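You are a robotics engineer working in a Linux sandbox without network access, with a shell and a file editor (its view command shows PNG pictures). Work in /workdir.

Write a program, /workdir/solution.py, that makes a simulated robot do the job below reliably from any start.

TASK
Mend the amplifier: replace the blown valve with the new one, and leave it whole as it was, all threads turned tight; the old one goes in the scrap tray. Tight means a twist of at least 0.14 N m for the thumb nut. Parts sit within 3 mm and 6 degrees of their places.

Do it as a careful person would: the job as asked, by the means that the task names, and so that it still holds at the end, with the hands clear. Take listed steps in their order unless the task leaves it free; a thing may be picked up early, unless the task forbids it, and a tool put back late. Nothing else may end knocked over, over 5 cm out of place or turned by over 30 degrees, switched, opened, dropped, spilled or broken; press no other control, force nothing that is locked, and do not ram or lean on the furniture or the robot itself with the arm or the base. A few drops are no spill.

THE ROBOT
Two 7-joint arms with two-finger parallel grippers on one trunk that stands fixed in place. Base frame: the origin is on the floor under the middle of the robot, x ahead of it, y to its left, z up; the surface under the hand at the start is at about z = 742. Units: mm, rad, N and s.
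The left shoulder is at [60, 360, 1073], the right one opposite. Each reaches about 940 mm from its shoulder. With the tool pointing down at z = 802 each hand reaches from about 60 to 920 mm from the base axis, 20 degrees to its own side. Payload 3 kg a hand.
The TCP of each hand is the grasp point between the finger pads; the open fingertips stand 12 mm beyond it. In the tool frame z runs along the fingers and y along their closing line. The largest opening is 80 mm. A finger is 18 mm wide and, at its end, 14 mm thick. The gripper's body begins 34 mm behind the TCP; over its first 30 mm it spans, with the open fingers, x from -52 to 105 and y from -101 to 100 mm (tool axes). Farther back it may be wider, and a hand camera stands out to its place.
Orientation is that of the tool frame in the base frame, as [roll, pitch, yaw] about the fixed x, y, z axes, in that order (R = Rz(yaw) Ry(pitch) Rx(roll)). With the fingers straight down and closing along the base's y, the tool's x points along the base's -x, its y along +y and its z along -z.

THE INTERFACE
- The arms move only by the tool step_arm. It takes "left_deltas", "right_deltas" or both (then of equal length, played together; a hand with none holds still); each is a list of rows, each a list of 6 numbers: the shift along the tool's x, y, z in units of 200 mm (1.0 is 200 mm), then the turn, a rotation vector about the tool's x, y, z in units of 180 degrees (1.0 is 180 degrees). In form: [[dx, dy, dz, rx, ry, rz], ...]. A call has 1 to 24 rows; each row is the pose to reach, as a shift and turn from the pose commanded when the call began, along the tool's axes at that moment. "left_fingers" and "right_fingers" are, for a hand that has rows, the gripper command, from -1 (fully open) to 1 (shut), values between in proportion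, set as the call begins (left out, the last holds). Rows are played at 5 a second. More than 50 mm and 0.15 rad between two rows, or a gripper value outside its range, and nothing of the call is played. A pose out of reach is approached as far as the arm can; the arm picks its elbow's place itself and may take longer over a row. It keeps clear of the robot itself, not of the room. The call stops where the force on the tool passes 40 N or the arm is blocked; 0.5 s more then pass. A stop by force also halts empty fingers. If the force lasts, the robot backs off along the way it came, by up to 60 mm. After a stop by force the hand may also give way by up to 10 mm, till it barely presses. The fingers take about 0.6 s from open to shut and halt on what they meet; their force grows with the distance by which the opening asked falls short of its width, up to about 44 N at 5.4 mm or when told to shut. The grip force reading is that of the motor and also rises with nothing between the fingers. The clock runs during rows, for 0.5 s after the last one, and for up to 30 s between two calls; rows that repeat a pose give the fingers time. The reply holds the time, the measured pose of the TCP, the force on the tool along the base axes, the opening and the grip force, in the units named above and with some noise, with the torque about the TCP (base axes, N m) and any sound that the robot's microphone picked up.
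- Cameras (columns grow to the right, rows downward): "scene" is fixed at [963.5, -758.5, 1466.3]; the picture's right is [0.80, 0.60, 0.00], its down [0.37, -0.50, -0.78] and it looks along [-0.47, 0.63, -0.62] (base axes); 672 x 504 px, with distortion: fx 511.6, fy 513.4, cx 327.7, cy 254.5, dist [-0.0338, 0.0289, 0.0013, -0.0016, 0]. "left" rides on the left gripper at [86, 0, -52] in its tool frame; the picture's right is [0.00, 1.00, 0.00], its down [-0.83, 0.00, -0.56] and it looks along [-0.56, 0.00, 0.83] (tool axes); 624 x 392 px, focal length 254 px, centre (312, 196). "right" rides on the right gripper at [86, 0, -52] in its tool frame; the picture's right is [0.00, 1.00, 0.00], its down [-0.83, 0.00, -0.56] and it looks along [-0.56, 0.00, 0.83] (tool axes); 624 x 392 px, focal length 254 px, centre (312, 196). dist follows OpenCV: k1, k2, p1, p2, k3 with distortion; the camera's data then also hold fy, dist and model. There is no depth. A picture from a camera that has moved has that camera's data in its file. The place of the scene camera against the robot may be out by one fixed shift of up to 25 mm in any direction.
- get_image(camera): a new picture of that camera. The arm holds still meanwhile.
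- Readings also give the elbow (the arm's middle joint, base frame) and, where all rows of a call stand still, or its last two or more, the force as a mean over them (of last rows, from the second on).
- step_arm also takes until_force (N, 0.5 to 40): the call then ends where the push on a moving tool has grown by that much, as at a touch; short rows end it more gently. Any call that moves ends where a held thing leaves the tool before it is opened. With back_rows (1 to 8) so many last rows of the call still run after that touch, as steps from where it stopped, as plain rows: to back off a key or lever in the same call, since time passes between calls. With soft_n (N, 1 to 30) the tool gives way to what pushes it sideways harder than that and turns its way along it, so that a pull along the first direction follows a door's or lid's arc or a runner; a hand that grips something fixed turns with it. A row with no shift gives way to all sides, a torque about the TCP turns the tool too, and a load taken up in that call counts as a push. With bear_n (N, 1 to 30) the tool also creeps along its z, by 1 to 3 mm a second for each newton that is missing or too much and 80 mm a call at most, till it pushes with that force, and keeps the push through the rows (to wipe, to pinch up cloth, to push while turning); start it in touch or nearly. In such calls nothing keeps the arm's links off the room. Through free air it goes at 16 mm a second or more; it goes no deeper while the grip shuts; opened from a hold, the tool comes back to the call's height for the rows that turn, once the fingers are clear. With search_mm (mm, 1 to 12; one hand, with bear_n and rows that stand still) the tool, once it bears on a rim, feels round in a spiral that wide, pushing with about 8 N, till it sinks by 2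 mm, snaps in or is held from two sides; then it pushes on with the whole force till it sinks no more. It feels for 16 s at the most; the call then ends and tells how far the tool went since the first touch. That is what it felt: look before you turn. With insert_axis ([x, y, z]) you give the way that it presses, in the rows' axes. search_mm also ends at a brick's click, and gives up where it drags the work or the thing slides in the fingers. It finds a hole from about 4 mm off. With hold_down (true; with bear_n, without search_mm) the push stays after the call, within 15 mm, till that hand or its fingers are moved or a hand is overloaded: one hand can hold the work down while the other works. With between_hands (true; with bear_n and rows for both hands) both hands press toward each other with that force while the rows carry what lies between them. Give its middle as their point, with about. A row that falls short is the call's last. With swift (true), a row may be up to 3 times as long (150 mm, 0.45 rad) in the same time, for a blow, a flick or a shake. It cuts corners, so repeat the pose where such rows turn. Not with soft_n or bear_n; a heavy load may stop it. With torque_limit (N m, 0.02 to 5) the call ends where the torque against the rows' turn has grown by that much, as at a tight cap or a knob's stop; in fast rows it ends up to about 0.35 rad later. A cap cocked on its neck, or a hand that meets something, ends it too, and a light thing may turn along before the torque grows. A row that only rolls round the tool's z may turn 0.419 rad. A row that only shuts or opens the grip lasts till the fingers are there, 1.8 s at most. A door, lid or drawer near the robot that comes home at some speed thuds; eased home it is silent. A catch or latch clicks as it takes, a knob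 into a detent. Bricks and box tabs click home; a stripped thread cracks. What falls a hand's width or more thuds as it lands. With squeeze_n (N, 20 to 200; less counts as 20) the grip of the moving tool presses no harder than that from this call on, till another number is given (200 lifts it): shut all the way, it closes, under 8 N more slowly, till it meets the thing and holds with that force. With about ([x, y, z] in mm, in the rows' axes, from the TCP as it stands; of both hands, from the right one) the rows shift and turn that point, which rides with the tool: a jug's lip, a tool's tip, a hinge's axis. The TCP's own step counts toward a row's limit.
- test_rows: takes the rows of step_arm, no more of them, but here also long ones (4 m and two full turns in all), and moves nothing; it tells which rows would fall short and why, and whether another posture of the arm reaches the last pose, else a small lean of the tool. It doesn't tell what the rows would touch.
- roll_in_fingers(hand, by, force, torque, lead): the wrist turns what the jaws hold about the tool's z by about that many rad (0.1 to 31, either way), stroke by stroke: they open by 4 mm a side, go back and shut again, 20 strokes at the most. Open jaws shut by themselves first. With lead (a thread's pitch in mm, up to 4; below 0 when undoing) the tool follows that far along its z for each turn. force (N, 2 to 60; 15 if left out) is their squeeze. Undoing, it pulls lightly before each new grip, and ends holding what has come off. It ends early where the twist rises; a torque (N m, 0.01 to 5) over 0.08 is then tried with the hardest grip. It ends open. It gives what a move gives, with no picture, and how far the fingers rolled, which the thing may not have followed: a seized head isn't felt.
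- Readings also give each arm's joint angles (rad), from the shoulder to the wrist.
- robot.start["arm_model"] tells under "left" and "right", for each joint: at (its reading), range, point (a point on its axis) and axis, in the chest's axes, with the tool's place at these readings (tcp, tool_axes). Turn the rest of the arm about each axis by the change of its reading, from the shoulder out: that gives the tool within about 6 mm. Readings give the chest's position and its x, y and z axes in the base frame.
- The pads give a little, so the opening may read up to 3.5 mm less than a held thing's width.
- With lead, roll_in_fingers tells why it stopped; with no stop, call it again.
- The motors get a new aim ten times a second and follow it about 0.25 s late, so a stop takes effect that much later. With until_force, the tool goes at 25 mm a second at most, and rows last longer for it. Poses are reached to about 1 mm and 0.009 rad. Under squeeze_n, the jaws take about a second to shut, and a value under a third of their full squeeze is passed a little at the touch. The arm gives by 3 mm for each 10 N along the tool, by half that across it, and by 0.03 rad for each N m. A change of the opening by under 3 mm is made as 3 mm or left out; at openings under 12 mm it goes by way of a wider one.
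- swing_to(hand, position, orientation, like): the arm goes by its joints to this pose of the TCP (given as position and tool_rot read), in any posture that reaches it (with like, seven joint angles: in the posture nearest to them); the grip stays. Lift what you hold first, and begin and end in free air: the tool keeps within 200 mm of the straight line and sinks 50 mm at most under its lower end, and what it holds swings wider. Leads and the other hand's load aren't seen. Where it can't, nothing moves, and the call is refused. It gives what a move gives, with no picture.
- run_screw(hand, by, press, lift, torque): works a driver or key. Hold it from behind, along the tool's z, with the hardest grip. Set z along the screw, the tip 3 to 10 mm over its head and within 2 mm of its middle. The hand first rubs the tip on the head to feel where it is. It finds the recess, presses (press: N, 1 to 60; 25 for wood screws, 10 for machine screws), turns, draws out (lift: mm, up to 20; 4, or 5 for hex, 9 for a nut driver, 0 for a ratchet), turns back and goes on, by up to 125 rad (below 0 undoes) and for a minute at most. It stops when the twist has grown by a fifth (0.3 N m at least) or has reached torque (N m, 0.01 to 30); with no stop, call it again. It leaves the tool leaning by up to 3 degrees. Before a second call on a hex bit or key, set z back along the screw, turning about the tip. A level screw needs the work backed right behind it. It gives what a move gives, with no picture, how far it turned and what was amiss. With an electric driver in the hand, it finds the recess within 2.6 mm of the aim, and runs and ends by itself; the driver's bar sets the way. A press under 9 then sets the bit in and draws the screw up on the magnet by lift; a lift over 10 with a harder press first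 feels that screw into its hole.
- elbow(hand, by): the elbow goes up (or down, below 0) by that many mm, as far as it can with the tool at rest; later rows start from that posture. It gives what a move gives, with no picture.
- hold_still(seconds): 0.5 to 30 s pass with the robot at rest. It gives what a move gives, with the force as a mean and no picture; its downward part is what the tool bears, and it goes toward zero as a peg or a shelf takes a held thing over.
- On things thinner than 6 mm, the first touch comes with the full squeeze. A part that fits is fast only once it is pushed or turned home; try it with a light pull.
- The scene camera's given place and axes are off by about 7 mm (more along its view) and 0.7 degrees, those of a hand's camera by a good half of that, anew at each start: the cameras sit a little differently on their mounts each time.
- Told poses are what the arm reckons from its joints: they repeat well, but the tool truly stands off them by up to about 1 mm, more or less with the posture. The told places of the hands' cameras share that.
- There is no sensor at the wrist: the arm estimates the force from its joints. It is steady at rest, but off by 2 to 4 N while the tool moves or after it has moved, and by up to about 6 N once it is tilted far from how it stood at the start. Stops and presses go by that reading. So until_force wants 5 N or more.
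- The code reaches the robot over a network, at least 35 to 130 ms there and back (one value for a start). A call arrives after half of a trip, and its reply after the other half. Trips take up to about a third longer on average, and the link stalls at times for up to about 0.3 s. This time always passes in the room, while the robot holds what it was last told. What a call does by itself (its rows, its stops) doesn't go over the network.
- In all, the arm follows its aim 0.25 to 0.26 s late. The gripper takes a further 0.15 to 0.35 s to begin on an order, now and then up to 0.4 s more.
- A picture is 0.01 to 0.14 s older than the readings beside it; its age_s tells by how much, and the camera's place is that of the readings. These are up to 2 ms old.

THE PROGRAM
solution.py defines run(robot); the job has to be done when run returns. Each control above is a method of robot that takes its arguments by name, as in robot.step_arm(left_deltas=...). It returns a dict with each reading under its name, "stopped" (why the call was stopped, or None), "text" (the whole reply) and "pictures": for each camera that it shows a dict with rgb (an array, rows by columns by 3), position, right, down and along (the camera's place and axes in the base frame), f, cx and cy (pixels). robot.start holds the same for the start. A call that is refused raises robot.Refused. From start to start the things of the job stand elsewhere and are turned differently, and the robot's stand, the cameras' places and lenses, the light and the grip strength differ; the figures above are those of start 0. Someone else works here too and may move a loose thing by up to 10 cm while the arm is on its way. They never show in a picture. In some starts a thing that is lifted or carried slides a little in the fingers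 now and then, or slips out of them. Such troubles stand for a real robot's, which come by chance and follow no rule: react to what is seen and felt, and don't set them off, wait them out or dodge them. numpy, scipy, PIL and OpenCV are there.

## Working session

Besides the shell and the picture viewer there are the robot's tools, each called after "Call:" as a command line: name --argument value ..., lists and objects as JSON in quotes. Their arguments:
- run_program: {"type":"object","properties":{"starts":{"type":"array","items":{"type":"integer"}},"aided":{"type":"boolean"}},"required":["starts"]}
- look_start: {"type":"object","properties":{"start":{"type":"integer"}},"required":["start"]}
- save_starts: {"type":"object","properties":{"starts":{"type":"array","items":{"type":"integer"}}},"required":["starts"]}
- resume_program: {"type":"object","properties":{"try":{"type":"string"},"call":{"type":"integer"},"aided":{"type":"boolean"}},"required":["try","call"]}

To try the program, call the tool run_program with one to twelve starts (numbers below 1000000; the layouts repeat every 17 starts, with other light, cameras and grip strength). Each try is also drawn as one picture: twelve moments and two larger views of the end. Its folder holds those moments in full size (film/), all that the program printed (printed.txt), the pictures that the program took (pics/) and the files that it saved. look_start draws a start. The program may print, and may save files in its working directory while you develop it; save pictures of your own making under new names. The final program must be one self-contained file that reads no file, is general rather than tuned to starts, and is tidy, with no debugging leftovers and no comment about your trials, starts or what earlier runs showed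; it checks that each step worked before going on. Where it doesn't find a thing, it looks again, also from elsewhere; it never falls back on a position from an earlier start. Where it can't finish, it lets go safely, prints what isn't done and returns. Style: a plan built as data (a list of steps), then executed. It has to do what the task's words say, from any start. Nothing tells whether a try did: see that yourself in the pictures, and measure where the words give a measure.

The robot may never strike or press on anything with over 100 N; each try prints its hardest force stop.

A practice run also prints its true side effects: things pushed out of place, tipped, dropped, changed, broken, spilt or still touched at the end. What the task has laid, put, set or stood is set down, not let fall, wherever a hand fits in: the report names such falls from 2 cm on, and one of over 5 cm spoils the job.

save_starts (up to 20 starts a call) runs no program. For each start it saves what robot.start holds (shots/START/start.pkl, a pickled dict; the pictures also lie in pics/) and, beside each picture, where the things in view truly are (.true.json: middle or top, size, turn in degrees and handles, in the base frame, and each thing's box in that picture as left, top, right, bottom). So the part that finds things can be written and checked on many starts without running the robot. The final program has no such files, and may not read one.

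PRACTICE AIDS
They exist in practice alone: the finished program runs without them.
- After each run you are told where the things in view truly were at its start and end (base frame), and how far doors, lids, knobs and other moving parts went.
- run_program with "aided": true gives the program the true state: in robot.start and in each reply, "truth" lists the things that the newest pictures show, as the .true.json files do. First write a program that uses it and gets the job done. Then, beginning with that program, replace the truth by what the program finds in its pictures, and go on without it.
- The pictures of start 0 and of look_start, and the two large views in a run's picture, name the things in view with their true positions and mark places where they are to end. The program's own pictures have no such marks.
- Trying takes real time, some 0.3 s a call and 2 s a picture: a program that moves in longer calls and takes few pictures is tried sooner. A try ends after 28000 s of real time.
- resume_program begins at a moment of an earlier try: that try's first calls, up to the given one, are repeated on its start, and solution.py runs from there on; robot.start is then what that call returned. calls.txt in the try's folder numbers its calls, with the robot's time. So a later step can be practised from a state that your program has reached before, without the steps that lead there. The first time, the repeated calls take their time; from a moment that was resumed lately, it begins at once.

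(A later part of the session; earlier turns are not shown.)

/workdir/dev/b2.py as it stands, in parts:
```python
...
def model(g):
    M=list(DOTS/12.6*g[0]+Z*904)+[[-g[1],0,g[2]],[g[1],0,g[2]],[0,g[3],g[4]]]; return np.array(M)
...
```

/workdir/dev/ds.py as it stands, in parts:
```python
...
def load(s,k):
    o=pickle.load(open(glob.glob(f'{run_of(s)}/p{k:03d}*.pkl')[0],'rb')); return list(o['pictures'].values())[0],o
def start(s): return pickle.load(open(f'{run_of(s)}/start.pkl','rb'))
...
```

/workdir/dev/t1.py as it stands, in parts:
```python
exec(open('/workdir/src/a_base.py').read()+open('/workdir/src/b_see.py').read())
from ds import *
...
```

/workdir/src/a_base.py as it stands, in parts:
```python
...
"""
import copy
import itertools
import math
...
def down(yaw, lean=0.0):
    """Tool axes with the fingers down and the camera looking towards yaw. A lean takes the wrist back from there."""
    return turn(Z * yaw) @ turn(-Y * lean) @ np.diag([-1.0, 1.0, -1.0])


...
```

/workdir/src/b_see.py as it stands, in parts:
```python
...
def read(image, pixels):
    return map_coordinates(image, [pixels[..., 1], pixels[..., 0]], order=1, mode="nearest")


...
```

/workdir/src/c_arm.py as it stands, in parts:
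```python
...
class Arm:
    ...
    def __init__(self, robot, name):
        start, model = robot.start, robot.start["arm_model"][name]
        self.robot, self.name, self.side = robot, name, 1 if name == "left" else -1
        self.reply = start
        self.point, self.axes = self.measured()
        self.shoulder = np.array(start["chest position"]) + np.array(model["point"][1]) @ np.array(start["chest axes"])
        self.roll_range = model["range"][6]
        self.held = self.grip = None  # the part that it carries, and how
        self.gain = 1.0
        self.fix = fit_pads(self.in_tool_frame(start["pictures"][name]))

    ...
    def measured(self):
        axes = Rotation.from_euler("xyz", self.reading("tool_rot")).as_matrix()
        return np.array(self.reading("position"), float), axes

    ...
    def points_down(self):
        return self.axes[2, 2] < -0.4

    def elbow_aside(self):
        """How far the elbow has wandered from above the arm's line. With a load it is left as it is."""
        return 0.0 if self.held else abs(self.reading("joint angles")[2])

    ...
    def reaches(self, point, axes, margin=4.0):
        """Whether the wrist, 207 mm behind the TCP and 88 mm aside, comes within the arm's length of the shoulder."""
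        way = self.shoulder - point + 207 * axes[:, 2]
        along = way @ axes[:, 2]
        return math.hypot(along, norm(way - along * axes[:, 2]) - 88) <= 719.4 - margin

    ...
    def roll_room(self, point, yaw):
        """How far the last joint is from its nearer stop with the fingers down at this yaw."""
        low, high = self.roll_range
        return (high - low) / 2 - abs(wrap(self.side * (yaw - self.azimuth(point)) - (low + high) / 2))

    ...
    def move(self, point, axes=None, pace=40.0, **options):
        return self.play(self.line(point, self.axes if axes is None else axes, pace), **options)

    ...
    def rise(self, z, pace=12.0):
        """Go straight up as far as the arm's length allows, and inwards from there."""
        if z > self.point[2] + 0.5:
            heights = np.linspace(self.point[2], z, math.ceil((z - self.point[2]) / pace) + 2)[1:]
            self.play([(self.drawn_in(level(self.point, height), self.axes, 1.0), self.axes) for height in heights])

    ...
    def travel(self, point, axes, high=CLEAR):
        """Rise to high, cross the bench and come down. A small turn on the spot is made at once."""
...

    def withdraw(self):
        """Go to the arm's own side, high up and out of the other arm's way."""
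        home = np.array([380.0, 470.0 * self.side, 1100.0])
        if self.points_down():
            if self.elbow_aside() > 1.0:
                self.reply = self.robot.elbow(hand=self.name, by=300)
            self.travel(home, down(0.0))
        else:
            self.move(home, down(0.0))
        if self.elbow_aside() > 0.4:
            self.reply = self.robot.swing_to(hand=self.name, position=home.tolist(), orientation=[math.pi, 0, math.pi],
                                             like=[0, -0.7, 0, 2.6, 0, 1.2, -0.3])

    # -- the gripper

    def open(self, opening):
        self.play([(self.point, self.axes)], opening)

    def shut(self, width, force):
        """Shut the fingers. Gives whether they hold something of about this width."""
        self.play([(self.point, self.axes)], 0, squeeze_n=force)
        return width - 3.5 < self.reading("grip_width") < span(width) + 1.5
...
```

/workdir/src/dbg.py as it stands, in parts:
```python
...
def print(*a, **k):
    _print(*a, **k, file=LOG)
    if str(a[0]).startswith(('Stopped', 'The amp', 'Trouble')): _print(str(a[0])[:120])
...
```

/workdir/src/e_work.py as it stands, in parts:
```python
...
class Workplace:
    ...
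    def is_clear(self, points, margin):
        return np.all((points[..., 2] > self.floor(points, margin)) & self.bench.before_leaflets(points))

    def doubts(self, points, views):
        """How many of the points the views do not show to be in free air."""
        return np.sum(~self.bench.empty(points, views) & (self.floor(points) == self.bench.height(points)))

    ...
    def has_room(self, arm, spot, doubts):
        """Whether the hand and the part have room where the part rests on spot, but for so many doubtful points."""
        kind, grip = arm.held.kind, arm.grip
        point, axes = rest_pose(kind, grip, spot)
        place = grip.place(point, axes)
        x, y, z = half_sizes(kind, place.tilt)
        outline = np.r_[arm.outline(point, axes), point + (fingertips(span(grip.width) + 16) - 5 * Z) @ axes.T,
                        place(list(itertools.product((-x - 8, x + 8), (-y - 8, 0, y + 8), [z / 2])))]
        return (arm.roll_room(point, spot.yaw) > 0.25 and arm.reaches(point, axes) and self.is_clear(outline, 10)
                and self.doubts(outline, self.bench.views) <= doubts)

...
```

```bash
cd /workdir && d=$(ls -d runs/046* | tail -1); ls $d; tail -n 60 $d/log.txt | cut -c1-260; tail -n 30 $d/calls.txt | cut -c1-200
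```

```text
calls.txt
film
film.png
log.txt
m001.pkl
m002.pkl
m003.pkl
m004.pkl
m005.pkl
m006.pkl
m007.pkl
m008.pkl
m009.pkl
m010.pkl
m011.pkl
m012.pkl
m013.pkl
m014.pkl
m015.pkl
m016.pkl
m017.pkl
m018.pkl
m019.pkl
m020.pkl
m021.pkl
m022.pkl
m023.pkl
m024.pkl
m025.pkl
pics
printed.txt
solution.py
start.pkl
    [47] grasp right thumb nut at [ 632.7 -135.6  759.1] yaw 22 z-axis [ 46.  19. -87.] middle [-1.7 -0.   8. ] lean -60 w 22.0 cost (12.87)
    [61 p12] take: r [ 632.7 -134.9  760. ] d[-0.   0.7  0.9] F[-3.3, -0.8, 1.6] w21.2/23.5
    [62 p12] parking: <[ 630. -135.  742.] 171.5>
    [66 p12] lower: 0.7 r [ 625.7 -134.2  757.6] d[-0.3  0.2  0. ] F[-3.5, -0.4, 1.4] w21.1/22.9
      [70] ELBOW right [333.1, -525.0, 1143.9] [-0.799, 1.391, 1.752, 1.967, -1.518, 1.62, -3.643] [618.7, -123.9, 1000.4]
      [70] NOTE right hand out of reach, approached as far as the arm can: row 16 (row 16: joint 7 at its end (1 is at the shoulder); short by 1.0 mm and 0.14 rad)
      [74] ELBOWUP right [337.1, -506.9, 1165.0] [-0.752, 1.232, 1.4, 1.944, -1.497, 1.246, -3.641] [641.2, -126.5, 882.1] clock: 441.5 / left_position: [380.2, 470.6, 1100.0] / left_tool_rot: [-3.138, -0.002, 3.14] / left_force: [0.3, 0.0, 0.7] / left_wrist_t
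      [74] NOTE right hand out of reach, approached as far as the arm can: row 1
      [77] STOP stopped in row 15 (right hand): the arm was blocked; the commanded pose is now the measured one
   !! Trouble the right hand was stopped in row 15 (right hand): the arm was blocked; the commanded pose is now the measured one | play:794 < move:818 < travel:866 < withdraw:876 < use:1137 < view_of:1167 < examine:1210
      l [ 380.3  470.5 1100.2] d[0.3 0.5 0.2] F[0.3, -0.4, 0.5] w80.0/0.0 [-0.024, -0.712, -0.267, 2.623, -0.182, 1.22, -0.168]
      r [ 260.3 -243.4 1028.4] d[0. 0. 0.] F[-2.5, -0.8, 0.7] w32.1/0.0 [-1.677, 1.646, 2.398, 3.033, -0.941, 1.695, 1.332]
      truth {'thumb nut': [([742.0, 288.0, 893.0], -67.0, 0), ([629.0, -134.0, 748.0], 152.0, 0)], 'valve cage': [([766.0, 231.0, 856.0], -67.0, 0)], 'new valve': [([398.0, -292.0, 765.0], 57.0, 92)], 'blown valve': [([766.0, 231.0, 842.0], -67.0, 0)], 'scrap 
Trouble while I tried to regain: the right hand was stopped in row 15 (right hand): the arm was blocked; the commanded pose is now the measured one.
2 regain (call 82, pic 16, t 456.5) q2 -0.264 2.4
      [83] ELBOWUP right [81.1, -683.9, 1109.9] [-1.677, 1.646, 2.4, 3.032, -0.939, 1.695, 1.333] [260.2, -243.1, 1029.3] clock: 457.4 / left_position: [380.8, 470.5, 1099.0] / left_tool_rot: [-3.136, -0.002, 3.14] / left_force: [-0.1, -0.5, 0.9] / left_wrist_
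      [83] NOTE right hand out of reach, approached as far as the arm can: row 1
      [84] STOP stopped in row 2 (right hand): the arm was blocked (upper arm on something outside); the commanded pose is now the measured one
   !! Trouble the right hand was stopped in row 2 (right hand): the arm was blocked (upper arm on something outside); the commanded pose is now the measured one | play:794 < move:818 < travel:866 < withdraw:876 < use:1132 < look_at_amp:1489 < track_amp:1519
      l [ 380.9  470.4 1099. ] d[ 0.9  0.4 -1. ] F[-0.2, -0.5, 0.9] w80.0/0.0 [-0.024, -0.712, -0.264, 2.625, -0.178, 1.218, -0.164]
      r [ 260.1 -243.9 1029.4] d[0. 0. 0.] F[-1.9, -0.5, -2.0] w46.1/0.0 [-1.679, 1.646, 2.403, 3.032, -0.934, 1.698, 1.326]
      truth {'thumb nut': [([742.0, 288.0, 893.0], -67.0, 0), ([629.0, -134.0, 748.0], 152.0, 0)], 'valve cage': [([766.0, 231.0, 856.0], -67.0, 0)], 'new valve': [([398.0, -292.0, 765.0], 57.0, 92)], 'blown valve': [([766.0, 231.0, 842.0], -67.0, 0)], 'scrap 
Trouble while I tried to regain: the right hand was stopped in row 2 (right hand): the arm was blocked (upper arm on something outside); the commanded pose is now the measured one.
2 regain (call 89, pic 19, t 460.2) q2 -0.264 2.403
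      [90] ELBOWUP right [81.1, -683.9, 1109.9] [-1.677, 1.646, 2.403, 3.03, -0.932, 1.696, 1.328] [260.2, -243.4, 1030.7] clock: 461.0 / left_position: [380.9, 470.5, 1099.0] / left_tool_rot: [-3.136, -0.002, 3.14] / left_force: [0.1, -0.5, 0.6] / left_wrist_
      [90] NOTE right hand out of reach, approached as far as the arm can: row 1
      [91] STOP stopped in row 2 (right hand): the arm was blocked (upper arm on something outside); the commanded pose is now the measured one
   !! Trouble the right hand was stopped in row 2 (right hand): the arm was blocked (upper arm on something outside); the commanded pose is now the measured one | play:794 < move:818 < travel:866 < withdraw:876 < use:1132 < look_at_amp:1489 < track_amp:1519
      l [ 381.2  470.4 1098.9] d[ 1.2  0.4 -1.1] F[0.0, -0.4, 0.7] w80.0/0.2 [-0.024, -0.71, -0.264, 2.625, -0.178, 1.218, -0.164]
      r [ 260.3 -244.7 1030.5] d[0. 0. 0.] F[-1.3, 1.6, 0.1] w60.1/0.1 [-1.682, 1.646, 2.405, 3.028, -0.929, 1.7, 1.318]
      truth {'thumb nut': [([742.0, 288.0, 893.0], -67.0, 0), ([629.0, -134.0, 748.0], 152.0, 0)], 'valve cage': [([766.0, 231.0, 856.0], -67.0, 0)], 'new valve': [([398.0, -292.0, 765.0], 57.0, 92)], 'blown valve': [([766.0, 231.0, 842.0], -67.0, 0)], 'scrap 
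Trouble while I tried to regain: the right hand was stopped in row 2 (right hand): the arm was blocked (upper arm on something outside); the commanded pose is now the measured one.
      [96] ELBOW right [79.9, -684.1, 1109.8] [-1.681, 1.646, 2.405, 3.026, -0.927, 1.698, 1.318] [260.2, -244.4, 1031.7]
2 regain (call 96, pic 22, t 463.9) q2 -0.264 2.405
      [97] ELBOWUP right [79.0, -684.0, 1112.1] [-1.686, 1.641, 2.407, 3.026, -0.923, 1.689, 1.307] [260.7, -244.2, 1031.4] clock: 465.8 / left_position: [381.6, 470.2, 1099.1] / left_tool_rot: [-3.136, -0.002, 3.14] / left_force: [0.0, -0.6, 1.2] / left_wrist
      [97] STOP stopped (right hand): the arm was blocked (upper arm on something outside); the commanded pose is now the measured one
      [98] STOP stopped in row 2 (right hand): the arm was blocked (upper arm on something outside); the commanded pose is now the measured one
   !! Trouble the right hand was stopped in row 2 (right hand): the arm was blocked (upper arm on something outside); the commanded pose is now the measured one | play:794 < move:818 < travel:866 < withdraw:876 < use:1132 < look_at_amp:1489 < track_amp:1519
      l [ 381.3  470.3 1098.9] d[ 1.3  0.3 -1.1] F[0.4, -0.5, 1.1] w80.0/0.0 [-0.023, -0.71, -0.264, 2.625, -0.178, 1.218, -0.164]
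      r [ 260.3 -244.2 1032.2] d[0. 0. 0.] F[-3.4, -0.1, -0.5] w74.1/0.0 [-1.684, 1.641, 2.407, 3.025, -0.922, 1.691, 1.307]
      truth {'thumb nut': [([742.0, 288.0, 893.0], -67.0, 0), ([629.0, -134.0, 748.0], 152.0, 0)], 'valve cage': [([766.0, 231.0, 856.0], -67.0, 0)], 'new valve': [([398.0, -292.0, 765.0], 57.0, 92)], 'blown valve': [([766.0, 231.0, 842.0], -67.0, 0)], 'scrap 
Trouble while I tried to regain: the right hand was stopped in row 2 (right hand): the arm was blocked (upper arm on something outside); the commanded pose is now the measured one.
      [102] STOP stopped in row 1 (right hand): the arm was blocked (upper arm on something outside); the commanded pose is now the measured one
Trouble while I tried to get clear: the left hand was stopped in row 1 (right hand): the arm was blocked (upper arm on something outside); the commanded pose is now the measured one.
      [103] STOP stopped in row 1 (right hand): the arm was blocked (upper arm on something outside); the commanded pose is now the measured one
Trouble while I tried to get clear: the left hand was stopped in row 1 (right hand): the arm was blocked (upper arm on something outside); the commanded pose is now the measured one.
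      [104] STOP stopped in row 1 (right hand): the arm was blocked (upper arm on something outside); the commanded pose is now the measured one
Trouble while I tried to get clear: the left hand was stopped in row 1 (right hand): the arm was blocked (upper arm on something outside); the commanded pose is now the measured one.
      [105] STOP stopped in row 1 (right hand): the arm was blocked (upper arm on something outside); the commanded pose is now the measured one
Trouble while I tried to get clear: the left hand was stopped in row 1 (right hand): the arm was blocked (upper arm on something outside); the commanded pose is now the measured one.
      [106] STOP stopped in row 1 (right hand): the arm was blocked (upper arm on something outside); the commanded pose is now the measured one
Trouble while I tried to let go: the left hand was stopped in row 1 (right hand): the arm was blocked (upper arm on something outside); the commanded pose is now the measured one.
      [107] STOP stopped in row 1 (right hand): the arm was blocked (upper arm on something outside); the commanded pose is now the measured one
Trouble while I tried to let go: the left hand was stopped in row 1 (right hand): the arm was blocked (upper arm on something outside); the commanded pose is now the measured one.
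      [108] STOP stopped in row 1 (right hand): the arm was blocked (upper arm on something outside); the commanded pose is now the measured one
Trouble while I tried to let go: the left hand was stopped in row 1 (right hand): the arm was blocked (upper arm on something outside); the commanded pose is now the measured one.
      [109] STOP stopped in row 1 (right hand): the arm was blocked (upper arm on something outside); the commanded pose is now the measured one
Trouble while I tried to let go: the left hand was stopped in row 1 (right hand): the arm was blocked (upper arm on something outside); the commanded pose is now the measured one.
Stopped. Not done: regain; clear.
END 109 25 496.6
298 454.0 s get_image
299 455.6 s step_arm
300 456.5 s step_arm
301 457.4 s elbow
302 458.1 s step_arm
303 458.2 s get_image
304 458.2 s get_image
305 458.3 s get_image
306 459.0 s step_arm
307 460.2 s step_arm
308 461.0 s elbow
309 461.8 s step_arm
310 461.9 s get_image
311 461.9 s get_image
312 462.0 s get_image
313 462.8 s step_arm
314 463.9 s step_arm
315 465.8 s elbow
316 467.6 s step_arm
317 469.6 s get_image
318 472.7 s get_image
319 474.7 s get_image
320 478.3 s step_arm
321 480.3 s step_arm
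322 483.4 s step_arm
323 485.9 s step_arm
324 489.0 s step_arm
325 491.0 s step_arm
326 493.6 s step_arm
327 496.6 s step_arm
```

```bash
cd /workdir && grep -h "ELBOW\|SWING" runs/03[0-6]_start*/log.txt | cut -c1-170 | head -50; echo; grep -c "" /dev/null; for r in 031 032 033 036; do for f in runs/${r}_start*/log.txt; do echo -n "$(basename $(dirname $f)) "; grep -o "q2 [-0-9.]* [-0-9.]*" $f | awk '{a=($2<0?-$2:$2); b=($3<0?-$3:$3); if(a>m)m=a; if(b>n)n=b} END{printf "%.1f/%.1f; ", m, n}'; done; echo; done; python - <<'E'
import pickle,glob,json
s=pickle.load(open(glob.glob('/workdir/runs/046*/start.pkl')[0],'rb'))
print(s['arm_model']['right']['range'])
f=sorted(glob.glob('/workdir/shots/*/pics/*scene*.true.json'))[:1]
for x in f:
    t=json.load(open(x)); t=t if isinstance(t,list) else t.get('things',t)
    for o in t: print({k:o[k] for k in o if k in('name','centre','top','size')})
E
```

```text
      [18] SWING right [-0.171, -0.695, -0.14, 2.628, -0.096, 1.206, -0.244] [379.9, -470.5, 1100.3]
      [325] SWING left [-0.168, -0.7, -0.143, 2.634, -0.096, 1.199, -0.243] [379.7, 469.9, 1099.4]
      [417] ELBOW right [184.0, -421.1, 1368.8] [2.058, -0.412, -1.375, 2.145, -0.443, 1.117, -0.668] [500.1, -74.7, 1063.5]
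      [446] ELBOW right [179.1, -432.2, 1368.1] [1.988, -0.438, -1.302, 2.136, -0.408, 1.101, -0.707] [501.7, -69.6, 1086.5]
      [472] ELBOW right [177.9, -422.0, 1371.0] [2.011, -0.398, -1.347, 2.171, -0.389, 1.044, -0.721] [501.5, -69.8, 1064.3]
      [485] SWING right [-0.171, -0.698, -0.141, 2.632, -0.096, 1.204, -0.239] [379.5, -470.3, 1100.2]
      [493] SWING left [-0.173, -0.696, -0.134, 2.63, -0.098, 1.206, -0.239] [379.9, 469.8, 1100.3]
      [491] ELBOW right [74.2, -216.0, 1366.1] [-1.061, -0.382, 1.583, 1.997, 0.414, 1.176, 1.157] [504.5, -22.8, 1079.5]
      [625] SWING right [-0.173, -0.695, -0.138, 2.632, -0.094, 1.204, -0.243] [380.2, -469.9, 1098.9]
      [180] ELBOW right [-161.9, -202.2, 1253.0] [-0.319, -1.03, 1.328, 3.032, 1.269, 1.058, 0.436] [279.9, -210.4, 879.3]
      [191] SWING right [-0.173, -0.698, -0.136, 2.634, -0.093, 1.203, -0.241] [379.6, -468.9, 1099.5]
      [198] SWING right [-0.171, -0.695, -0.14, 2.63, -0.094, 1.204, -0.248] [380.0, -470.1, 1099.4]
      [285] ELBOW right [-160.0, -203.9, 1257.9] [-0.316, -1.014, 1.318, 3.03, 1.248, 1.044, 0.445] [280.2, -210.3, 880.2]
      [296] SWING right [-0.173, -0.698, -0.134, 2.632, -0.096, 1.203, -0.239] [380.1, -469.4, 1100.0]
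      [303] SWING right [-0.168, -0.695, -0.143, 2.628, -0.096, 1.206, -0.244] [380.1, -470.2, 1099.8]
      [390] ELBOW right [-163.9, -199.9, 1249.1] [-0.325, -1.045, 1.328, 3.03, 1.265, 1.077, 0.433] [279.9, -210.5, 880.3]
      [401] SWING right [-0.173, -0.696, -0.14, 2.628, -0.093, 1.208, -0.248] [379.7, -470.2, 1100.5]
      [408] SWING right [-0.175, -0.7, -0.134, 2.632, -0.093, 1.204, -0.246] [379.8, -469.1, 1100.3]
      [495] ELBOW right [-166.0, -198.1, 1244.0] [-0.328, -1.059, 1.335, 3.03, 1.274, 1.089, 0.428] [279.6, -211.0, 880.5]
      [506] SWING right [-0.169, -0.696, -0.14, 2.632, -0.096, 1.204, -0.244] [380.0, -469.6, 1099.8]
      [513] SWING right [-0.175, -0.698, -0.134, 2.632, -0.091, 1.203, -0.246] [380.1, -468.7, 1099.5]
      [615] ELBOW right [-160.0, -205.1, 1258.2] [-0.314, -1.014, 1.319, 3.03, 1.255, 1.045, 0.442] [279.9, -208.7, 880.0]
      [626] SWING right [-0.169, -0.698, -0.141, 2.63, -0.096, 1.206, -0.239] [379.7, -469.8, 1099.8]
      [633] SWING right [-0.171, -0.698, -0.141, 2.63, -0.093, 1.206, -0.248] [379.6, -470.0, 1100.0]
      [646] ELBOW right [57.9, -208.9, 1363.0] [-1.004, -0.489, 1.29, 2.834, 0.85, 0.641, 0.627] [404.9, -325.7, 880.5]
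      [677] ELBOW right [14.9, -185.9, 1345.1] [-0.874, -0.63, 1.215, 2.936, 0.977, 0.726, 0.559] [366.5, -334.4, 880.7]
      [778] ELBOW left [61.9, 567.1, 1325.9] [1.185, -0.709, -1.323, 2.115, -0.71, 1.307, 0.525] [540.8, 546.5, 1080.7]
      [787] SWING left [-0.171, -0.696, -0.138, 2.632, -0.098, 1.203, -0.237] [380.1, 469.8, 1099.8]
      [806] ELBOW right [226.0, -198.9, 1304.0] [-2.012, -0.803, 1.379, 2.037, 0.799, 1.384, 0.899] [563.9, -537.6, 1079.8]
      [810] SWING right [-0.173, -0.695, -0.14, 2.63, -0.093, 1.204, -0.246] [380.2, -470.1, 1099.9]
      [1109] ELBOW right [266.9, -239.1, 1294.1] [-2.281, -0.712, 1.908, 1.791, 0.726, 1.187, 0.878] [683.0, -457.3, 999.5]
      [1113] SWING right [-0.173, -0.696, -0.138, 2.628, -0.098, 1.206, -0.243] [379.7, -470.7, 1100.3]
      [1250] ELBOW left [224.0, 211.0, 1312.9] [-2.089, -0.576, 2.166, 1.539, 0.489, 1.292, -1.541] [699.9, 165.7, 1068.6]
      [1256] SWING left [-0.171, -0.696, -0.14, 2.63, -0.094, 1.203, -0.244] [380.2, 470.3, 1099.6]
      [1328] ELBOW right [115.0, -265.1, 1380.9] [-1.306, -0.328, 1.243, 2.791, 0.628, 0.548, 0.768] [421.8, -430.0, 881.0]
      [1406] ELBOW right [146.0, -292.9, 1380.9] [-1.689, -0.332, 1.23, 2.15, 0.347, 1.129, -0.258] [541.3, -546.5, 1079.8]
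      [1410] SWING right [-0.171, -0.696, -0.14, 2.63, -0.098, 1.204, -0.243] [380.0, -470.0, 1100.0]
      [1446] SWING right [-0.173, -0.696, -0.138, 2.628, -0.094, 1.208, -0.244] [380.0, -470.0, 1099.9]
      [1560] ELBOW left [-67.8, 61.9, 1108.9] [-0.929, -1.559, 1.176, 3.033, 1.178, 1.599, -0.843] [307.2, 357.3, 944.7]
      [1578] SWING left [-0.171, -0.695, -0.14, 2.63, -0.093, 1.204, -0.25] [380.2, 470.0, 1099.9]
      [378] ELBOW right [174.9, -410.0, 1375.0] [2.03, -0.361, -1.365, 2.147, -0.391, 1.1, -0.709] [500.5, -75.0, 1063.4]
      [404] ELBOW left [331.1, 467.9, 1219.9] [-0.663, 1.129, 1.733, 2.002, -1.103, 1.515, -0.208] [500.2, 18.0, 1033.0]
      [430] ELBOW left [329.9, 465.9, 1223.9] [-0.66, 1.117, 1.731, 1.995, -1.093, 1.52, -0.208] [499.5, 18.0, 1035.5]
      [457] ELBOW left [330.0, 464.1, 1224.9] [-0.654, 1.105, 1.709, 1.998, -1.096, 1.518, -0.208] [501.3, 21.0, 1026.0]
      [459] SWING right [-0.169, -0.698, -0.143, 2.634, -0.096, 1.201, -0.241] [380.0, -470.0, 1099.3]
      [383] ELBOW right [198.8, -321.0, 1365.9] [-2.309, -0.298, 1.955, 2.496, 0.51, 0.595, 0.855] [486.1, -544.4, 880.6]
      [388] SWING right [-0.169, -0.698, -0.141, 2.632, -0.096, 1.201, -0.241] [380.1, -470.1, 1099.9]
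      [18] SWING right [-0.171, -0.695, -0.138, 2.628, -0.094, 1.204, -0.244] [380.3, -469.8, 1100.0]
      [320] SWING left [-0.173, -0.698, -0.14, 2.634, -0.093, 1.203, -0.246] [379.7, 469.8, 1099.6]
      [409] SWING right [-0.168, -0.7, -0.141, 2.634, -0.101, 1.203, -0.239] [379.6, -469.8, 1100.1]

0
031_start10 0.0/0.0; 
032_start1 0.3/0.4; 032_start10 1.2/1.4; 032_start11 0.7/0.9; 032_start12 0.3/0.7; 032_start13 0.6/0.5; 032_start15 0.3/0.4; 032_start2 1.3/0.4; 032_start3 0.3/0.4; 032_start5 0.2/0.4; 032_start6 1.7/1.4; 032_start7 0.4/0.5; 032_start9 0.2/0.5; 
033_start10 0.5/0.7; 033_start119 0.4/0.5; 033_start12 0.3/0.9; 033_start120 0.5/0.7; 033_start121 0.7/0.4; 033_start122 0.5/0.4; 033_start123 0.5/0.6; 033_start124 0.5/0.8; 033_start126 0.3/0.6; 033_start127 0.5/0.6; 033_start13 0.6/0.6; 033_start6 0.6/0.5; 
036_start1024 0.4/0.4; 036_start1033 0.4/0.6; 036_start1034 0.3/0.5; 036_start1036 0.5/0.7; 
[[-2.86234, 2.86234], [-1.72788, 1.72788], [-2.86234, 2.86234], [0.10472, 3.03687], [-2.86234, 2.86234], [-0.57596, 3.12414], [-3.64774, 2.07694]]
{'name': 'valve amplifier', 'centre': [765.0, 165.0, 817.0], 'size': [280.0, 154.0, 154.0]}
{'name': 'valve cage', 'centre': [798.0, 124.0, 856.0], 'size': [146.0, 48.0, 96.0]}
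{'name': 'new valve', 'centre': [465.0, -335.0, 765.0], 'size': [32.0, 32.0, 89.0]}
{'name': 'thumb nut', 'centre': [766.0, 177.0, 893.0], 'size': [22.0, 21.0, 13.0]}
{'name': 'thumb nut', 'centre': [830.0, 71.0, 893.0], 'size': [22.0, 21.0, 13.0]}
{'name': 'blown valve', 'centre': [798.0, 124.0, 842.0], 'size': [32.0, 32.0, 89.0]}
{'name': 'scrap tray', 'top': [523.0, -465.0, 754.0], 'size': [114.0, 79.0]}
{'name': 'finger guard', 'centre': [566.0, 229.0, 755.0], 'size': [125.0, 46.0, 3.0]}
{'name': 'plywood job board', 'centre': [469.0, -378.0, 754.0], 'size': [460.0, 210.0, 24.0]}
{'name': 'guard rest', 'centre': [567.0, 230.0, 747.0], 'size': [90.0, 50.0, 14.0]}
{'name': 'polish bottle', 'centre': [370.0, -80.0, 792.0], 'size': [36.0, 36.0, 104.0]}
{'name': 'tailpiece', 'centre': [457.0, 155.0, 747.0], 'size': [18.0, 101.0, 15.0]}
{'name': 'scrap tray', 'centre': [523.0, -465.0, 762.0], 'size': [120.0, 85.0, 24.0]}
{'name': 'pickup ring', 'centre': [447.0, 221.0, 744.0], 'size': [46.0, 89.0, 8.0]}
{'name': 'pickup ring', 'centre': [447.0, 297.0, 744.0], 'size': [46.0, 89.0, 8.0]}
{'name': 'leaflet', 'centre': [799.0, -380.0, 873.0], 'size': [420.0, 193.0, 265.0]}
```

```bash
cd /workdir && grep -n "def before_leaflets" -B3 -A22 src/b_see.py; cat dev/h2.py; cat dev/ik.py | head -60
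```

```text
516-        highest = np.where(self.mat.depth(points) > -10, BOARD + 2 * BASE_RADIUS + 3, TALLEST)
517-        return self.bare(points, views) | (points[..., 2] > highest)
518-
519:    def before_leaflets(self, points):
520-        """Whether each point keeps clear of the leaflets, which lean back from just behind the mat."""
521-        x, y, z = np.moveaxis(points, -1, 0)
522-        return (x < self.back + 10 + 0.4 * (z - TABLE)) | ((self.gap[0] < y) & (y < self.gap[1])) | (z > 1020)
523-
524-    def lay(self, place):
525-        """The place of a lying valve, sloping as the surfaces under it make it."""
526-        along = np.arange(BASE_FROM, VALVE_LENGTH - GLASS_RADIUS)
527-        least = np.where(along <= BASE_TO, 0, GLASS_RADIUS - BASE_RADIUS) - self.height(place.point)
528-        along, slopes = along - VALVE_LENGTH / 2, np.linspace(-0.3, 0.3, 61)
529-        rests = (least + self.height(place(np.outer(along, X))) - slopes[:, None] * along).max(1)
530-        return Place(place(Z * rests.min()), place.yaw, LYING - math.atan(slopes[rests.argmin()]))
# harness: resume a throwing try right after a throw, and regain the nut (DATA is put before this by mk2.py)
_run2 = run
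def run(robot):
    global OLD, FROM, fit_pads
    now = robot.hold_still(seconds=0.5)
    OLD = min(DATA, key=lambda d: abs(d['clock'] + 0.6 - now['clock'])); FROM = OLD['from']
    fixes = iter(OLD['fix']); fit_pads = lambda mount: next(fixes)
    Arm.in_tool_frame = lambda *a: None
    class R:
        def __getattr__(s, n): return getattr(robot, n)
    r = R(); r.start = dict(OLD['start'], pictures=dict(left=None, right=None))
    _run2(r)
def rebuild(job):
    views = []
    for arm in (job.left, job.right):
        arm.rest(); arm.point, arm.axes = arm.measured()
    for c, p in OLD['pics']:
        arm = getattr(job, c); p = dict(p, rgb=cv2.imdecode(p['rgb'], 1))
        arm.gain = arm.gain * View(p, arm.fix, arm.gain).balance(); views.append(View(p, arm.fix, arm.gain))
    job.amp = find_amp(views[-1]); job.bench = Bench(views, job.amp.blocks(AMP_BLOCKS)[0])
    ends = [job.amp(X * side * POST) for side in (1, -1)]
    job.arm = min((job.left, job.right), key=lambda arm: max(norm((end - arm.shoulder) * FLAT) for end in ends))
    job.nuts = [Nut(p) for p in sorted((X * POST, -X * POST), key=lambda post: norm(job.amp(post) - job.arm.shoulder))]
    job.parts = [job.cage, job.tray, job.old, job.new, *job.nuts]
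    nut = job.nuts[FAR]; nut.state, nut.place, nut.turns = LOST, Place(FROM), ALL_TURNS
    print('resumed', OLD['name'], FROM)
def regain(job):
    nut = job.nuts[FAR]
    job.fetch(nut, lambda: job.take_nut(nut), job.suits_nut(nut))
    print('REGAINED')
PLAN[:] = [Step('rebuild', rebuild), Step('measure', Job.measure_amp), Step('regain', regain), Step('clear', Job.clear_hands)]
ATTEMPTS = 4
import pickle,sys
sys.path.insert(0,'/workdir/dev')
from lib1 import *
M=pickle.load(open('/workdir/shots/0/start.pkl','rb'))['arm_model']
def fk(h,q):
    m=M[h]; R=np.eye(3); t=np.array([0,0,1073.]); P=[];A=[]
    for i in range(7):
        p=np.array(m['point'][i]); a=unit(m['axis'][i]); P.append(R@p+t); A.append(R@a)
        r=rv(a*(q[i]-m['at'][i])); t=t+R@(p-r@p); R=R@r
    return R@np.array(m['tcp'])+t, R@np.array(m['tool_axes']).T, np.array(P),np.array(A)
def ik(h,p,R,q,qn=None):
    q=np.array(q,float); lo,hi=np.array(M[h]['range']).T
    for it in range(300):
        pc,Rc,P,A=fk(h,q); e=np.r_[(p-pc)/300,rvec(R@Rc.T)]
        J=np.vstack([np.cross(A,pc-P).T/300,A.T]); Ji=J.T@np.linalg.inv(J@J.T+1e-4*np.eye(6))
        dq=Ji@e
        if qn is not None and it<200: dq+=0.1*(np.eye(7)-Ji@J)@((np.array(qn)-q)*np.array([1,1,1,1,1,1,0]))
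        q=q+dq/max(1,np.abs(dq).max()/0.2)
    return q,np.linalg.norm(e),P
if __name__=='__main__':
    qn=[0.2,0,0.1,2.0,0,1.2,0]
    for H in ([470,0,1020],[520,0,1000],[450,0,950]):
      H=np.array(H,float); print(H)
      for nm,h,p,R in [('Lax up','left',H+Y*22,np.array([Z,-X,-Y]).T),('Lax camfront','left',H+Y*22,np.array([X,Z,-Y]).T),('Lax camback','left',H+Y*22,np.array([-X,-Z,-Y]).T),('Lax down','left',H+Y*22,np.array([-Z,X,-Y]).T),('Rax up','right',H-Y*22,np.array([Z,X,Y]).T),('Rside','right',H-Y*20,down(math.pi/2))]:
        q,e,P=ik(h,p,R,[0.2,0,0.1,2,0,1.2,-0.5],qn); print('  ',nm,q,round(e,4),'elbow',P[3].round(),'wrist',P[5].round())
```

```bash
cd /workdir/dev && cat ed.py && python - <<'E'
from ed import *
import re
p='/workdir/src/c_arm.py'; s=open(p).read()
a=s.index('    def withdraw(self):'); b=s.index('    # -- the gripper')
s=s[:a]+'''    def swing_home(self):
        """Go home by the joints, into the posture that has the elbow upright."""
        self.reply = self.robot.swing_to(hand=self.name, position=self.home.tolist(), orientation=[math.pi, 0, math.pi],
                                         like=[0, -0.7, 0, 2.6, 0, 1.2, -0.3])
        self.point, self.axes = self.measured() if self.reply["stopped"] else (self.home, down(0.0))

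    def withdraw(self):
        """Go to the arm's own side, high up and out of the other arm's way."""
        if self.points_down() and self.elbow_aside() > 1.0:  # a straight way could fold the arm out sideways
            self.rise(self.home[2], 25.0)
            with contextlib.suppress(self.robot.Refused):
                self.swing_home()
        if self.points_down():
            self.travel(self.home, down(0.0))
        else:
            self.move(self.home, down(0.0))
        if self.elbow_aside() > 0.4:
            self.swing_home()

'''+s[b:]
s=s.replace('''        self.roll_range = model["range"][6]
''','''        self.home = np.array([380.0, 470.0 * self.side, 1100.0])
        self.roll_range = model["range"][6]
''')
open(p,'w').write(s)
p='/workdir/src/a_base.py'; s=open(p).read(); s=s.replace('import copy\n','import contextlib\nimport copy\n'); open(p,'w').write(s)
p='/workdir/src/e_work.py'; s=open(p).read()
old='''        return (arm.roll_room(point, spot.yaw) > 0.25 and arm.reaches(point, axes) and self.is_clear(outline, 10)
                and self.doubts(outline, self.bench.views) <= doubts)'''
assert old in s
s=s.replace(old,'''        return (arm.roll_room(point, spot.yaw) > 0.25 and arm.reaches(point, axes, 25) and self.is_clear(outline, 10)
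                and self.doubts(outline, self.bench.views) <= doubts)''')
open(p,'w').write(s)
E
python mk2.py 39:10 39:1 39:6 39:2
```

```text
def sub(p,pairs,new=None):
    if new is not None: pairs=[(pairs,new)]
    s=open(p).read()
    for a,b in pairs:
        assert s.count(a)==1,(a,s.count(a))
        s=s.replace(a,b)
    open(p,'w').write(s)
def between(p,a,b,new):
    s=open(p).read(); i=s.index(a); j=s.index(b,i+1) if b else len(s)
    open(p,'w').write(s[:i]+new+s[j:])
039_start10 8 regain (call 217, pic 25, t 329.0) q2 0.253 -0.14
039_start1 12 regain (call 824, pic 88, t 1323.6) q2 0.15 0.291
039_start6 10 regain (call 425, pic 53, t 701.4) q2 -0.164 -0.243
039_start2 14 regain (call 506, pic 64, t 825.3) q2 -0.223 0.152
```

Call:
resume_program --try "039_start10" --call 217 --aided true

```text
start 10: the program ran to its end; ended at 504 s after 108 calls; force stops 0; side effects: none; picture: runs/047_start10/film.png
truly, at the start (base frame, mm): valve amplifier middle [740.0, 276.0, 817.0], turned -67.0 degrees; valve cage middle [766.0, 231.0, 856.0], turned -67.0 degrees; new valve middle [398.0, -292.0, 765.0], turned 57.0 degrees; thumb nut middle [742.0, 288.0, 893.0], turned -67.0 degrees; thumb nut middle [790.0, 174.0, 893.0], turned -67.0 degrees; blown valve middle [766.0, 231.0, 842.0], turned -67.0 degrees; scrap tray top [359.0, -142.0, 754.0], turned -136.0 degrees; scrap tray middle [359.0, -142.0, 762.0], turned -136.0 degrees; polish bottle middle [370.0, 120.0, 792.0], turned -90.0 degrees; pick tin middle [378.0, 195.0, 770.0], turned -90.0 degrees; plywood job board middle [428.0, -168.0, 754.0], turned -87.0 degrees; tailpiece middle [457.0, 355.0, 747.0], turned -90.0 degrees; fret oil bottle middle [301.0,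 120.0, 783.0], turned -90.0 degrees; orange duster middle [520.0, 182.0, 762.0], its own corners [[569.0, 214.0, 741.0], [595.0, 142.0, 743.0], [475.0, 212.0, 771.0], [455.0, 255.0, 741.0]], 20% lying open; wax jar middle [301.0, 195.0, 765.0], turned -90.0 degrees; bridge middle [335.0, 360.0, 746.0], turned -90.0 degrees
truly, at the end (base frame, mm): valve amplifier middle [740.0, 276.0, 817.0], turned -67.0 degrees; valve cage middle [766.0, 231.0, 856.0], turned -67.0 degrees; new valve middle [398.0, -292.0, 765.0], turned 57.0 degrees; thumb nut middle [742.0, 288.0, 893.0], turned -67.0 degrees; thumb nut middle [631.0, -135.0, 748.0], turned 156.0 degrees; blown valve middle [766.0, 231.0, 842.0], turned -67.0 degrees; scrap tray top [359.0, -142.0, 754.0], turned -136.0 degrees; covered pickup middle [335.0, 421.0, 753.0], turned -90.0 degrees; pickup ring middle [447.0, 497.0, 744.0], turned -90.0 degrees; pickup ring middle [447.0, 421.0, 744.0], turned -90.0 degrees; maple caddy middle [435.0, -558.0, 753.0], turned -90.0 degrees; bridge middle [335.0, 360.0, 746.0], turned -90.0 degrees; tailpiece middle [457.0, 355.0, 747.0], turned -90.0 degrees; finger guard middle [566.0, 428.0, 755.0], turned -90.0 degrees; guard rest middle [567.0, 430.0, 747.0], turned -90.0 degrees; pick tin middle [378.0, 195.0, 770.0], turned -90.0 degrees
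The amplifier is mended.
```

```bash
cd /workdir && cut -c1-200 runs/047_start10/log.txt | tail -32
```

```text
0 rebuild (call 0, pic 0, t 0) q2 0.079 0.148
resumed 39:10 [636.5 100.8 925. ]
1 measure (call 2, pic 0, t 332.5) q2 0.253 -0.141
    [16 p4] fit_amp: <[767.2 230.7   0. ] -67.0> rms 0.17 n [10, 11, 11] truth [([766.0, 231.0, 856.0], -67.0, 0)]
    [20 p5] follow: <[767.2 231.1   0. ] -67.1> cage [([766.0, 231.0, 856.0], -67.0, 0)] nuts [([742.0, 288.0, 893.0], -67.0, 0), ([638.0, -135.0, 752.0], -75.0, 90)] new [([398.0, -292.0, 765.0], 57.
2 regain (call 20, pic 5, t 350.7) q2 0.225 -0.141
    [22 p6] follow: <[767.2 230.7   0. ] -67.0> cage [([766.0, 231.0, 856.0], -67.0, 0)] nuts [([742.0, 288.0, 893.0], -67.0, 0), ([638.0, -135.0, 752.0], -75.0, 90)] new [([398.0, -292.0, 765.0], 57.
    [31 p9] sightings: thumb nut ((<[ 640.3 -134.9  753. ] 202.0 t90>, 0.87))
    [31 p9] sightings: thumb nut ((<[312.2 124.9 751. ] 206.0 t90>, 0.77), (<[ 640.  -137.3  753. ] 206.0 t90>, 0.62))
    [31 p9] sightings: thumb nut ((<[ 639.2 -134.7  753. ] 226.0 t90>, 0.87), (<[560.9 155.3 751. ] 130.0 t90>, 0.73), (<[280.7 137.9 751. ] 118.0 t90>, 0.68))
    [46 p12] fit_loose: thumb nut (<[ 637.9 -133.8  753. ] 198.0 t90>, 0.92) floor 742.0 truth [([638.0, -135.0, 752.0], -75.0, 90)]
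    [46 p12] examine: thumb nut guess <[ 639.2 -134.7  753. ] 226.0 t90> -> <[ 637.9 -133.8  753. ] 198.0 t90>
    [47] grasp right thumb nut at [ 632.7 -135.5  759.1] yaw 18 z-axis [ 48.  15. -87.] middle [-1.7 -0.   8. ] lean -60 w 22.0 cost (12.89)
    [61 p12] take: r [ 632.7 -135.5  758.8] d[-0.   0.  -0.3] F[-2.0, -0.6, -0.9] w21.2/23.5
    [62 p12] parking: <[ 630. -135.  742.] 171.5>
    [66 p12] lower: 0.2 r [ 626.4 -133.9  757.1] d[0.4 0.5 0. ] F[-1.9, 0.7, 1.6] w21.2/23.3
      [70] ELBOW right [334.9, -524.0, 1139.9] [-0.794, 1.407, 1.759, 1.962, -1.529, 1.634, -3.643] [619.6, -123.7, 1000.2]
      [70] NOTE right hand out of reach, approached as far as the arm can: row 16 (row 16: joint 7 at its end (1 is at the shoulder); short by 1.0 mm and 0.14 rad)
      [75] SWING right [-0.175, -0.698, -0.138, 2.632, -0.093, 1.203, -0.246] [379.3, -469.9, 1099.5]
    [84 p15] fit_nut: (<[ 627.  -132.9  755. ] 0.0>, 0.99)
    [84 p15] fit_nut: (<[ 627.1 -134.5  755. ] 0.0>, 1.00)
    [84 p15] fit_nut: (<[ 628.6 -134.7  755. ] 0.0>, 0.99)
    [84 p15] fit_loose: thumb nut (<[ 627.7 -133.7  748.5] 0.0>, 1.00) floor 742.0 truth [([629.0, -134.0, 748.0], 151.0, 0)]
    [84 p15] examine: thumb nut guess <[ 630.4 -134.5  750. ] -98.7> -> <[ 627.7 -133.7  748.5] 0.0>
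    [87] grasp left thumb nut at [ 627.7 -133.7  757.5] yaw -15 z-axis [   0.    0. -100.] middle [0. 0. 9.] lean -0 w 22.0 cost (2.18)
    [100 p15] take: l [ 627.9 -134.   757.4] d[ 0.2 -0.3 -0.1] F[-0.1, -0.2, 0.5] w21.1/24.9
REGAINED
3 clear (call 101, pic 15, t 489.9) q2 0.187 0.028
    [101 p15] parking: <[ 630. -135.  742.] -11.0>
    [103 p15] lower: -0.8 l [ 630.2 -135.3  756.7] d[ 0.2 -0.3  0. ] F[0.7, 0.1, 1.0] w21.1/24.2
The amplifier is mended.
END 107 15 504.2
```

Call:
resume_program --try "039_start1" --call 824 --aided true

```text
start 1: the program ran to its end; ended at 1765 s after 258 calls; force stops 0; side effects: none; picture: runs/048_start1/film.png
truly, at the start (base frame, mm): valve amplifier middle [756.0, 161.0, 817.0], turned -78.0 degrees; valve cage middle [774.0, 111.0, 856.0], turned -78.0 degrees; new valve middle [523.0, -326.0, 765.0], turned -88.0 degrees; thumb nut middle [761.0, 172.0, 893.0], turned -78.0 degrees; thumb nut middle [786.0, 51.0, 893.0], turned -78.0 degrees; blown valve middle [774.0, 111.0, 842.0], turned -78.0 degrees; scrap tray top [410.0, -284.0, 754.0], turned 31.0 degrees; leaflet middle [799.0, -280.0, 873.0], turned -90.0 degrees; plywood job board middle [437.0, -282.0, 754.0], turned -95.0 degrees; orange duster middle [520.0, 82.0, 762.0], its own corners [[569.0, 114.0, 741.0], [595.0, 42.0, 743.0], [475.0, 112.0, 771.0], [455.0, 155.0, 741.0]], 20% lying open; scrap tray middle [410.0, -284.0, 762.0], turned 31.0 degrees; tailpiece middle [457.0, 255.0, 747.0], turned -90.0 degrees; pick tin middle [378.0, 95.0, 770.0], turned -90.0 degrees; finger guard middle [566.0, 328.0, 755.0], turned -90.0 degrees; polish bottle middle [370.0, 20.0, 792.0], turned -90.0 degrees; pickup ring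 middle [447.0, 321.0, 744.0], turned -90.0 degrees
truly, at the end (base frame, mm): valve amplifier middle [755.0, 160.0, 817.0], turned -79.0 degrees; valve cage middle [772.0, 111.0, 856.0], turned -79.0 degrees; new valve middle [523.0, -326.0, 765.0], turned -88.0 degrees; thumb nut middle [760.0, 171.0, 893.0], turned -79.0 degrees; thumb nut middle [486.0, -90.0, 756.0], turned -148.0 degrees; blown valve middle [772.0, 111.0, 842.0], turned -79.0 degrees; scrap tray top [410.0, -284.0, 754.0], turned 31.0 degrees; pickup ring middle [447.0, 397.0, 744.0], turned -90.0 degrees; covered pickup middle [335.0, 321.0, 753.0], turned -90.0 degrees; pickup ring middle [447.0, 321.0, 744.0], turned -90.0 degrees; scrap tray middle [410.0, -284.0, 762.0], turned 31.0 degrees; plywood job board middle [437.0, -282.0, 754.0], turned -95.0 degrees; maple caddy middle [435.0, -658.0, 753.0], turned -90.0 degrees; bridge middle [335.0, 260.0, 746.0], turned -90.0 degrees; finger guard middle [566.0, 328.0, 755.0], turned -90.0 degrees; tailpiece middle [457.0, 255.0, 747.0], turned -90.0 degrees
The amplifier is mended.
```

Call:
resume_program --try "039_start6" --call 425 --aided true

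```text
start 6: the program ran to its end; ended at 869 s after 105 calls; force stops 1, the hardest at 40 N; side effects: none; picture: runs/049_start6/film.png
truly, at the start (base frame, mm): valve amplifier middle [760.0, 212.0, 817.0], turned -82.0 degrees; valve cage middle [774.0, 161.0, 856.0], turned -82.0 degrees; new valve middle [582.0, -348.0, 762.0], turned 77.0 degrees; thumb nut middle [765.0, 223.0, 893.0], turned -82.0 degrees; thumb nut middle [782.0, 100.0, 893.0], turned -82.0 degrees; blown valve middle [774.0, 161.0, 842.0], turned -82.0 degrees; scrap tray top [524.0, -178.0, 754.0], turned -21.0 degrees; finger guard middle [616.0, 278.0, 755.0], turned -90.0 degrees; scrap tray middle [524.0, -178.0, 762.0], turned -21.0 degrees; guard rest middle [617.0, 280.0, 747.0], turned -90.0 degrees; pickup ring middle [497.0, 271.0, 744.0], turned -90.0 degrees; pickup ring middle [497.0, 347.0, 744.0], turned -90.0 degrees; tailpiece middle [507.0, 205.0, 747.0], turned -90.0 degrees; polish bottle middle [420.0, -30.0, 792.0], turned -90.0 degrees; plywood job board middle [461.0, -317.0, 754.0], turned -90.0 degrees; fret oil bottle middle [351.0, -30.0, 783.0], turned -90.0 degrees
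truly, at the end (base frame, mm): valve amplifier middle [759.0, 211.0, 817.0], turned -83.0 degrees; valve cage middle [772.0, 161.0, 856.0], turned -83.0 degrees; new valve middle [582.0, -348.0, 762.0], turned 77.0 degrees; thumb nut middle [765.0, 222.0, 893.0], turned -83.0 degrees; thumb nut middle [603.0, 126.0, 746.0], turned -72.0 degrees; blown valve middle [773.0, 161.0, 842.0], turned -83.0 degrees; scrap tray top [524.0, -178.0, 754.0], turned -21.0 degrees; plywood job board middle [461.0, -317.0, 754.0], turned -90.0 degrees; pickup ring middle [497.0, 347.0, 744.0], turned -90.0 degrees; covered pickup middle [385.0, 271.0, 753.0], turned -90.0 degrees; pickup ring middle [497.0, 271.0, 744.0], turned -90.0 degrees; bridge middle [385.0, 210.0, 746.0], turned -90.0 degrees; maple caddy middle [485.0, -708.0, 753.0], turned -90.0 degrees
The amplifier is mended.
```

```bash
cd /workdir && cut -c1-220 runs/049_start6/log.txt | grep -v "fit_nut\|follow" | tail -32; echo; cut -c1-200 runs/048_start1/log.txt | grep "grasp\|parking\|!!\|drag\|REG\|ELBOW\|NOTE"
```

```text
0 rebuild (call 0, pic 0, t 0) q2 0.033 0.129
resumed 39:6 [620.8 105.4 925. ]
1 measure (call 2, pic 0, t 706.7) q2 -0.143 -0.241
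    [16 p4] fit_amp: <[772.9 160.6   0. ] -83.0> rms 0.20 n [10, 11, 11] truth [([772.0, 161.0, 856.0], -83.0, 0)]
2 regain (call 20, pic 5, t 726.5) q2 -0.159 -0.241
    [31 p9] sightings: thumb nut ((<[665.4 156.7 751. ] 218.0 t90>, 0.93), (<[341.3 -55.2 751. ] 274.0 t90>, 0.70), (<[345.4 -54.4 753. ] 244.0 t90>, 0.70))
    [31 p9] sightings: thumb nut ((<[665.7 156.  746.5] 0.0>, 0.98), (<[310.4 -75.9 753. ] 256.0 t90>, 0.82), (<[308.6 -78.1 751. ] 256.0 t90>, 0.82))
    [31 p9] sightings: thumb nut ((<[666.6 154.4 751. ] 114.0 t90>, 0.94))
    [45 p12] fit_loose: thumb nut (<[666.2 156.7 746.5] 0.0>, 0.99) floor 740.0 truth [([666.0, 157.0, 746.0], -116.0, 0)]
    [45 p12] examine: thumb nut guess <[665.7 156.  746.5] 0.0> -> <[666.2 156.7 746.5] 0.0>
    [46] grasp left thumb nut at [664.3 156.7 755.4] yaw 0 z-axis [ 26.   0. -97.] middle [0.6 0.  9.1] lean 15 w 22.0 cost (10.43)
    [57 p12] take: l [664.4 157.1 755.4] d[-0.1  0.4 -0.2] F[0.3, -1.5, 2.5] w20.8/23.0
    [58 p12] parking: <[630. 126. 740.] 7.7>
    [62 p12] lower: -0.8 l [628.2 126.3 754.6] d[-0.   0.5  0. ] F[0.8, -0.5, 1.2] w20.8/22.2
    [79 p15] fit_loose: thumb nut (<[629.8 125.6 746.5] 0.0>, 0.99) floor 740.0 truth [([630.0, 126.0, 746.0], -106.0, 0)]
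    [79 p15] examine: thumb nut guess <[630.  126.6 745.7] 97.4> -> <[629.8 125.6 746.5] 0.0>
    [80] grasp left thumb nut at [629.8 125.6 755.5] yaw 0 z-axis [   0.    0. -100.] middle [0. 0. 9.] lean -0 w 22.0 cost (2.35)
    [94 p15] take: l [629.8 126.2 754.9] d[ 0.   0.6 -0.6] F[0.1, 0.2, 2.0] w20.5/21.8
REGAINED
3 clear (call 95, pic 15, t 848.2) q2 -0.187 -0.241
    [95 p15] parking: <[603. 126. 740.] 36.7>
    [99 p15] lower: -0.6 l [603.5 127.1 754.9] d[0.5 1.1 0. ] F[-1.2, -1.0, 1.3] w20.5/22.3
      [104] SWING left [-0.169, -0.696, -0.141, 2.63, -0.096, 1.203, -0.243] [380.1, 470.2, 1099.6]
The amplifier is mended.
END 104 15 868.9

    [49] drag right at [690.1 -18.  768. ] yaw -165 z-axis [ 62.  17. -77.] shift [-9.1 33.8  0. ] cost 47.7
      dragged r [680.5  15.9 764.9] d[-0.5  0.1 -0.1] F[0.0, -1.0, -1.0] w0.0/3.5 [([702.0, -22.0, 746.0], -170.0, 180)]
    [88] grasp right thumb nut at [697.5 -21.4 756.4] yaw 0 z-axis [ 50.   0. -87.] middle [ 1.9  0.  10.3] lean -150 w 22.0 cost (33.26)
      [90] ELBOW right [173.0, -162.9, 1308.0] [-1.808, -0.583, 2.26, 1.881, 0.326, 0.443, 0.375] [683.1, -21.1, 999.5]
    [102 p16] parking: <[648. -54. 742.] 147.5>
    [126] grasp left thumb nut at [647.8 -50.5 759.8] yaw -34 z-axis [ 21. -14. -97.] middle [1.9 0.  6.5] lean 105 w 22.0 cost (23.14)
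    [141 p19] parking: <[612. -54. 742.] -6.9>
    [166] grasp right thumb nut at [617.8 -55.5 759.8] yaw -2 z-axis [-26.   1. -97.] middle [ 1.9 -0.   7.5] lean 75 w 22.0 cost (17.80)
    [177 p22] parking: <[531. -90. 750.] 29.8>
    [199] grasp right thumb nut at [536.9 -88.4 766.4] yaw 22 z-axis [-62. -25. -74.] middle [1.3 0.  8.5] lean 48 w 22.0 cost (12.82)
    [213 p25] parking: <[477. -90. 750.] 32.9>
    [237] grasp left thumb nut at [482.3 -87.5 765.5] yaw -45 z-axis [   0.    0. -100.] middle [0. 0. 9.] lean -0 w 22.0 cost (1.73)
REGAINED
    [251 p28] parking: <[486. -90. 750.] -46.6>
```

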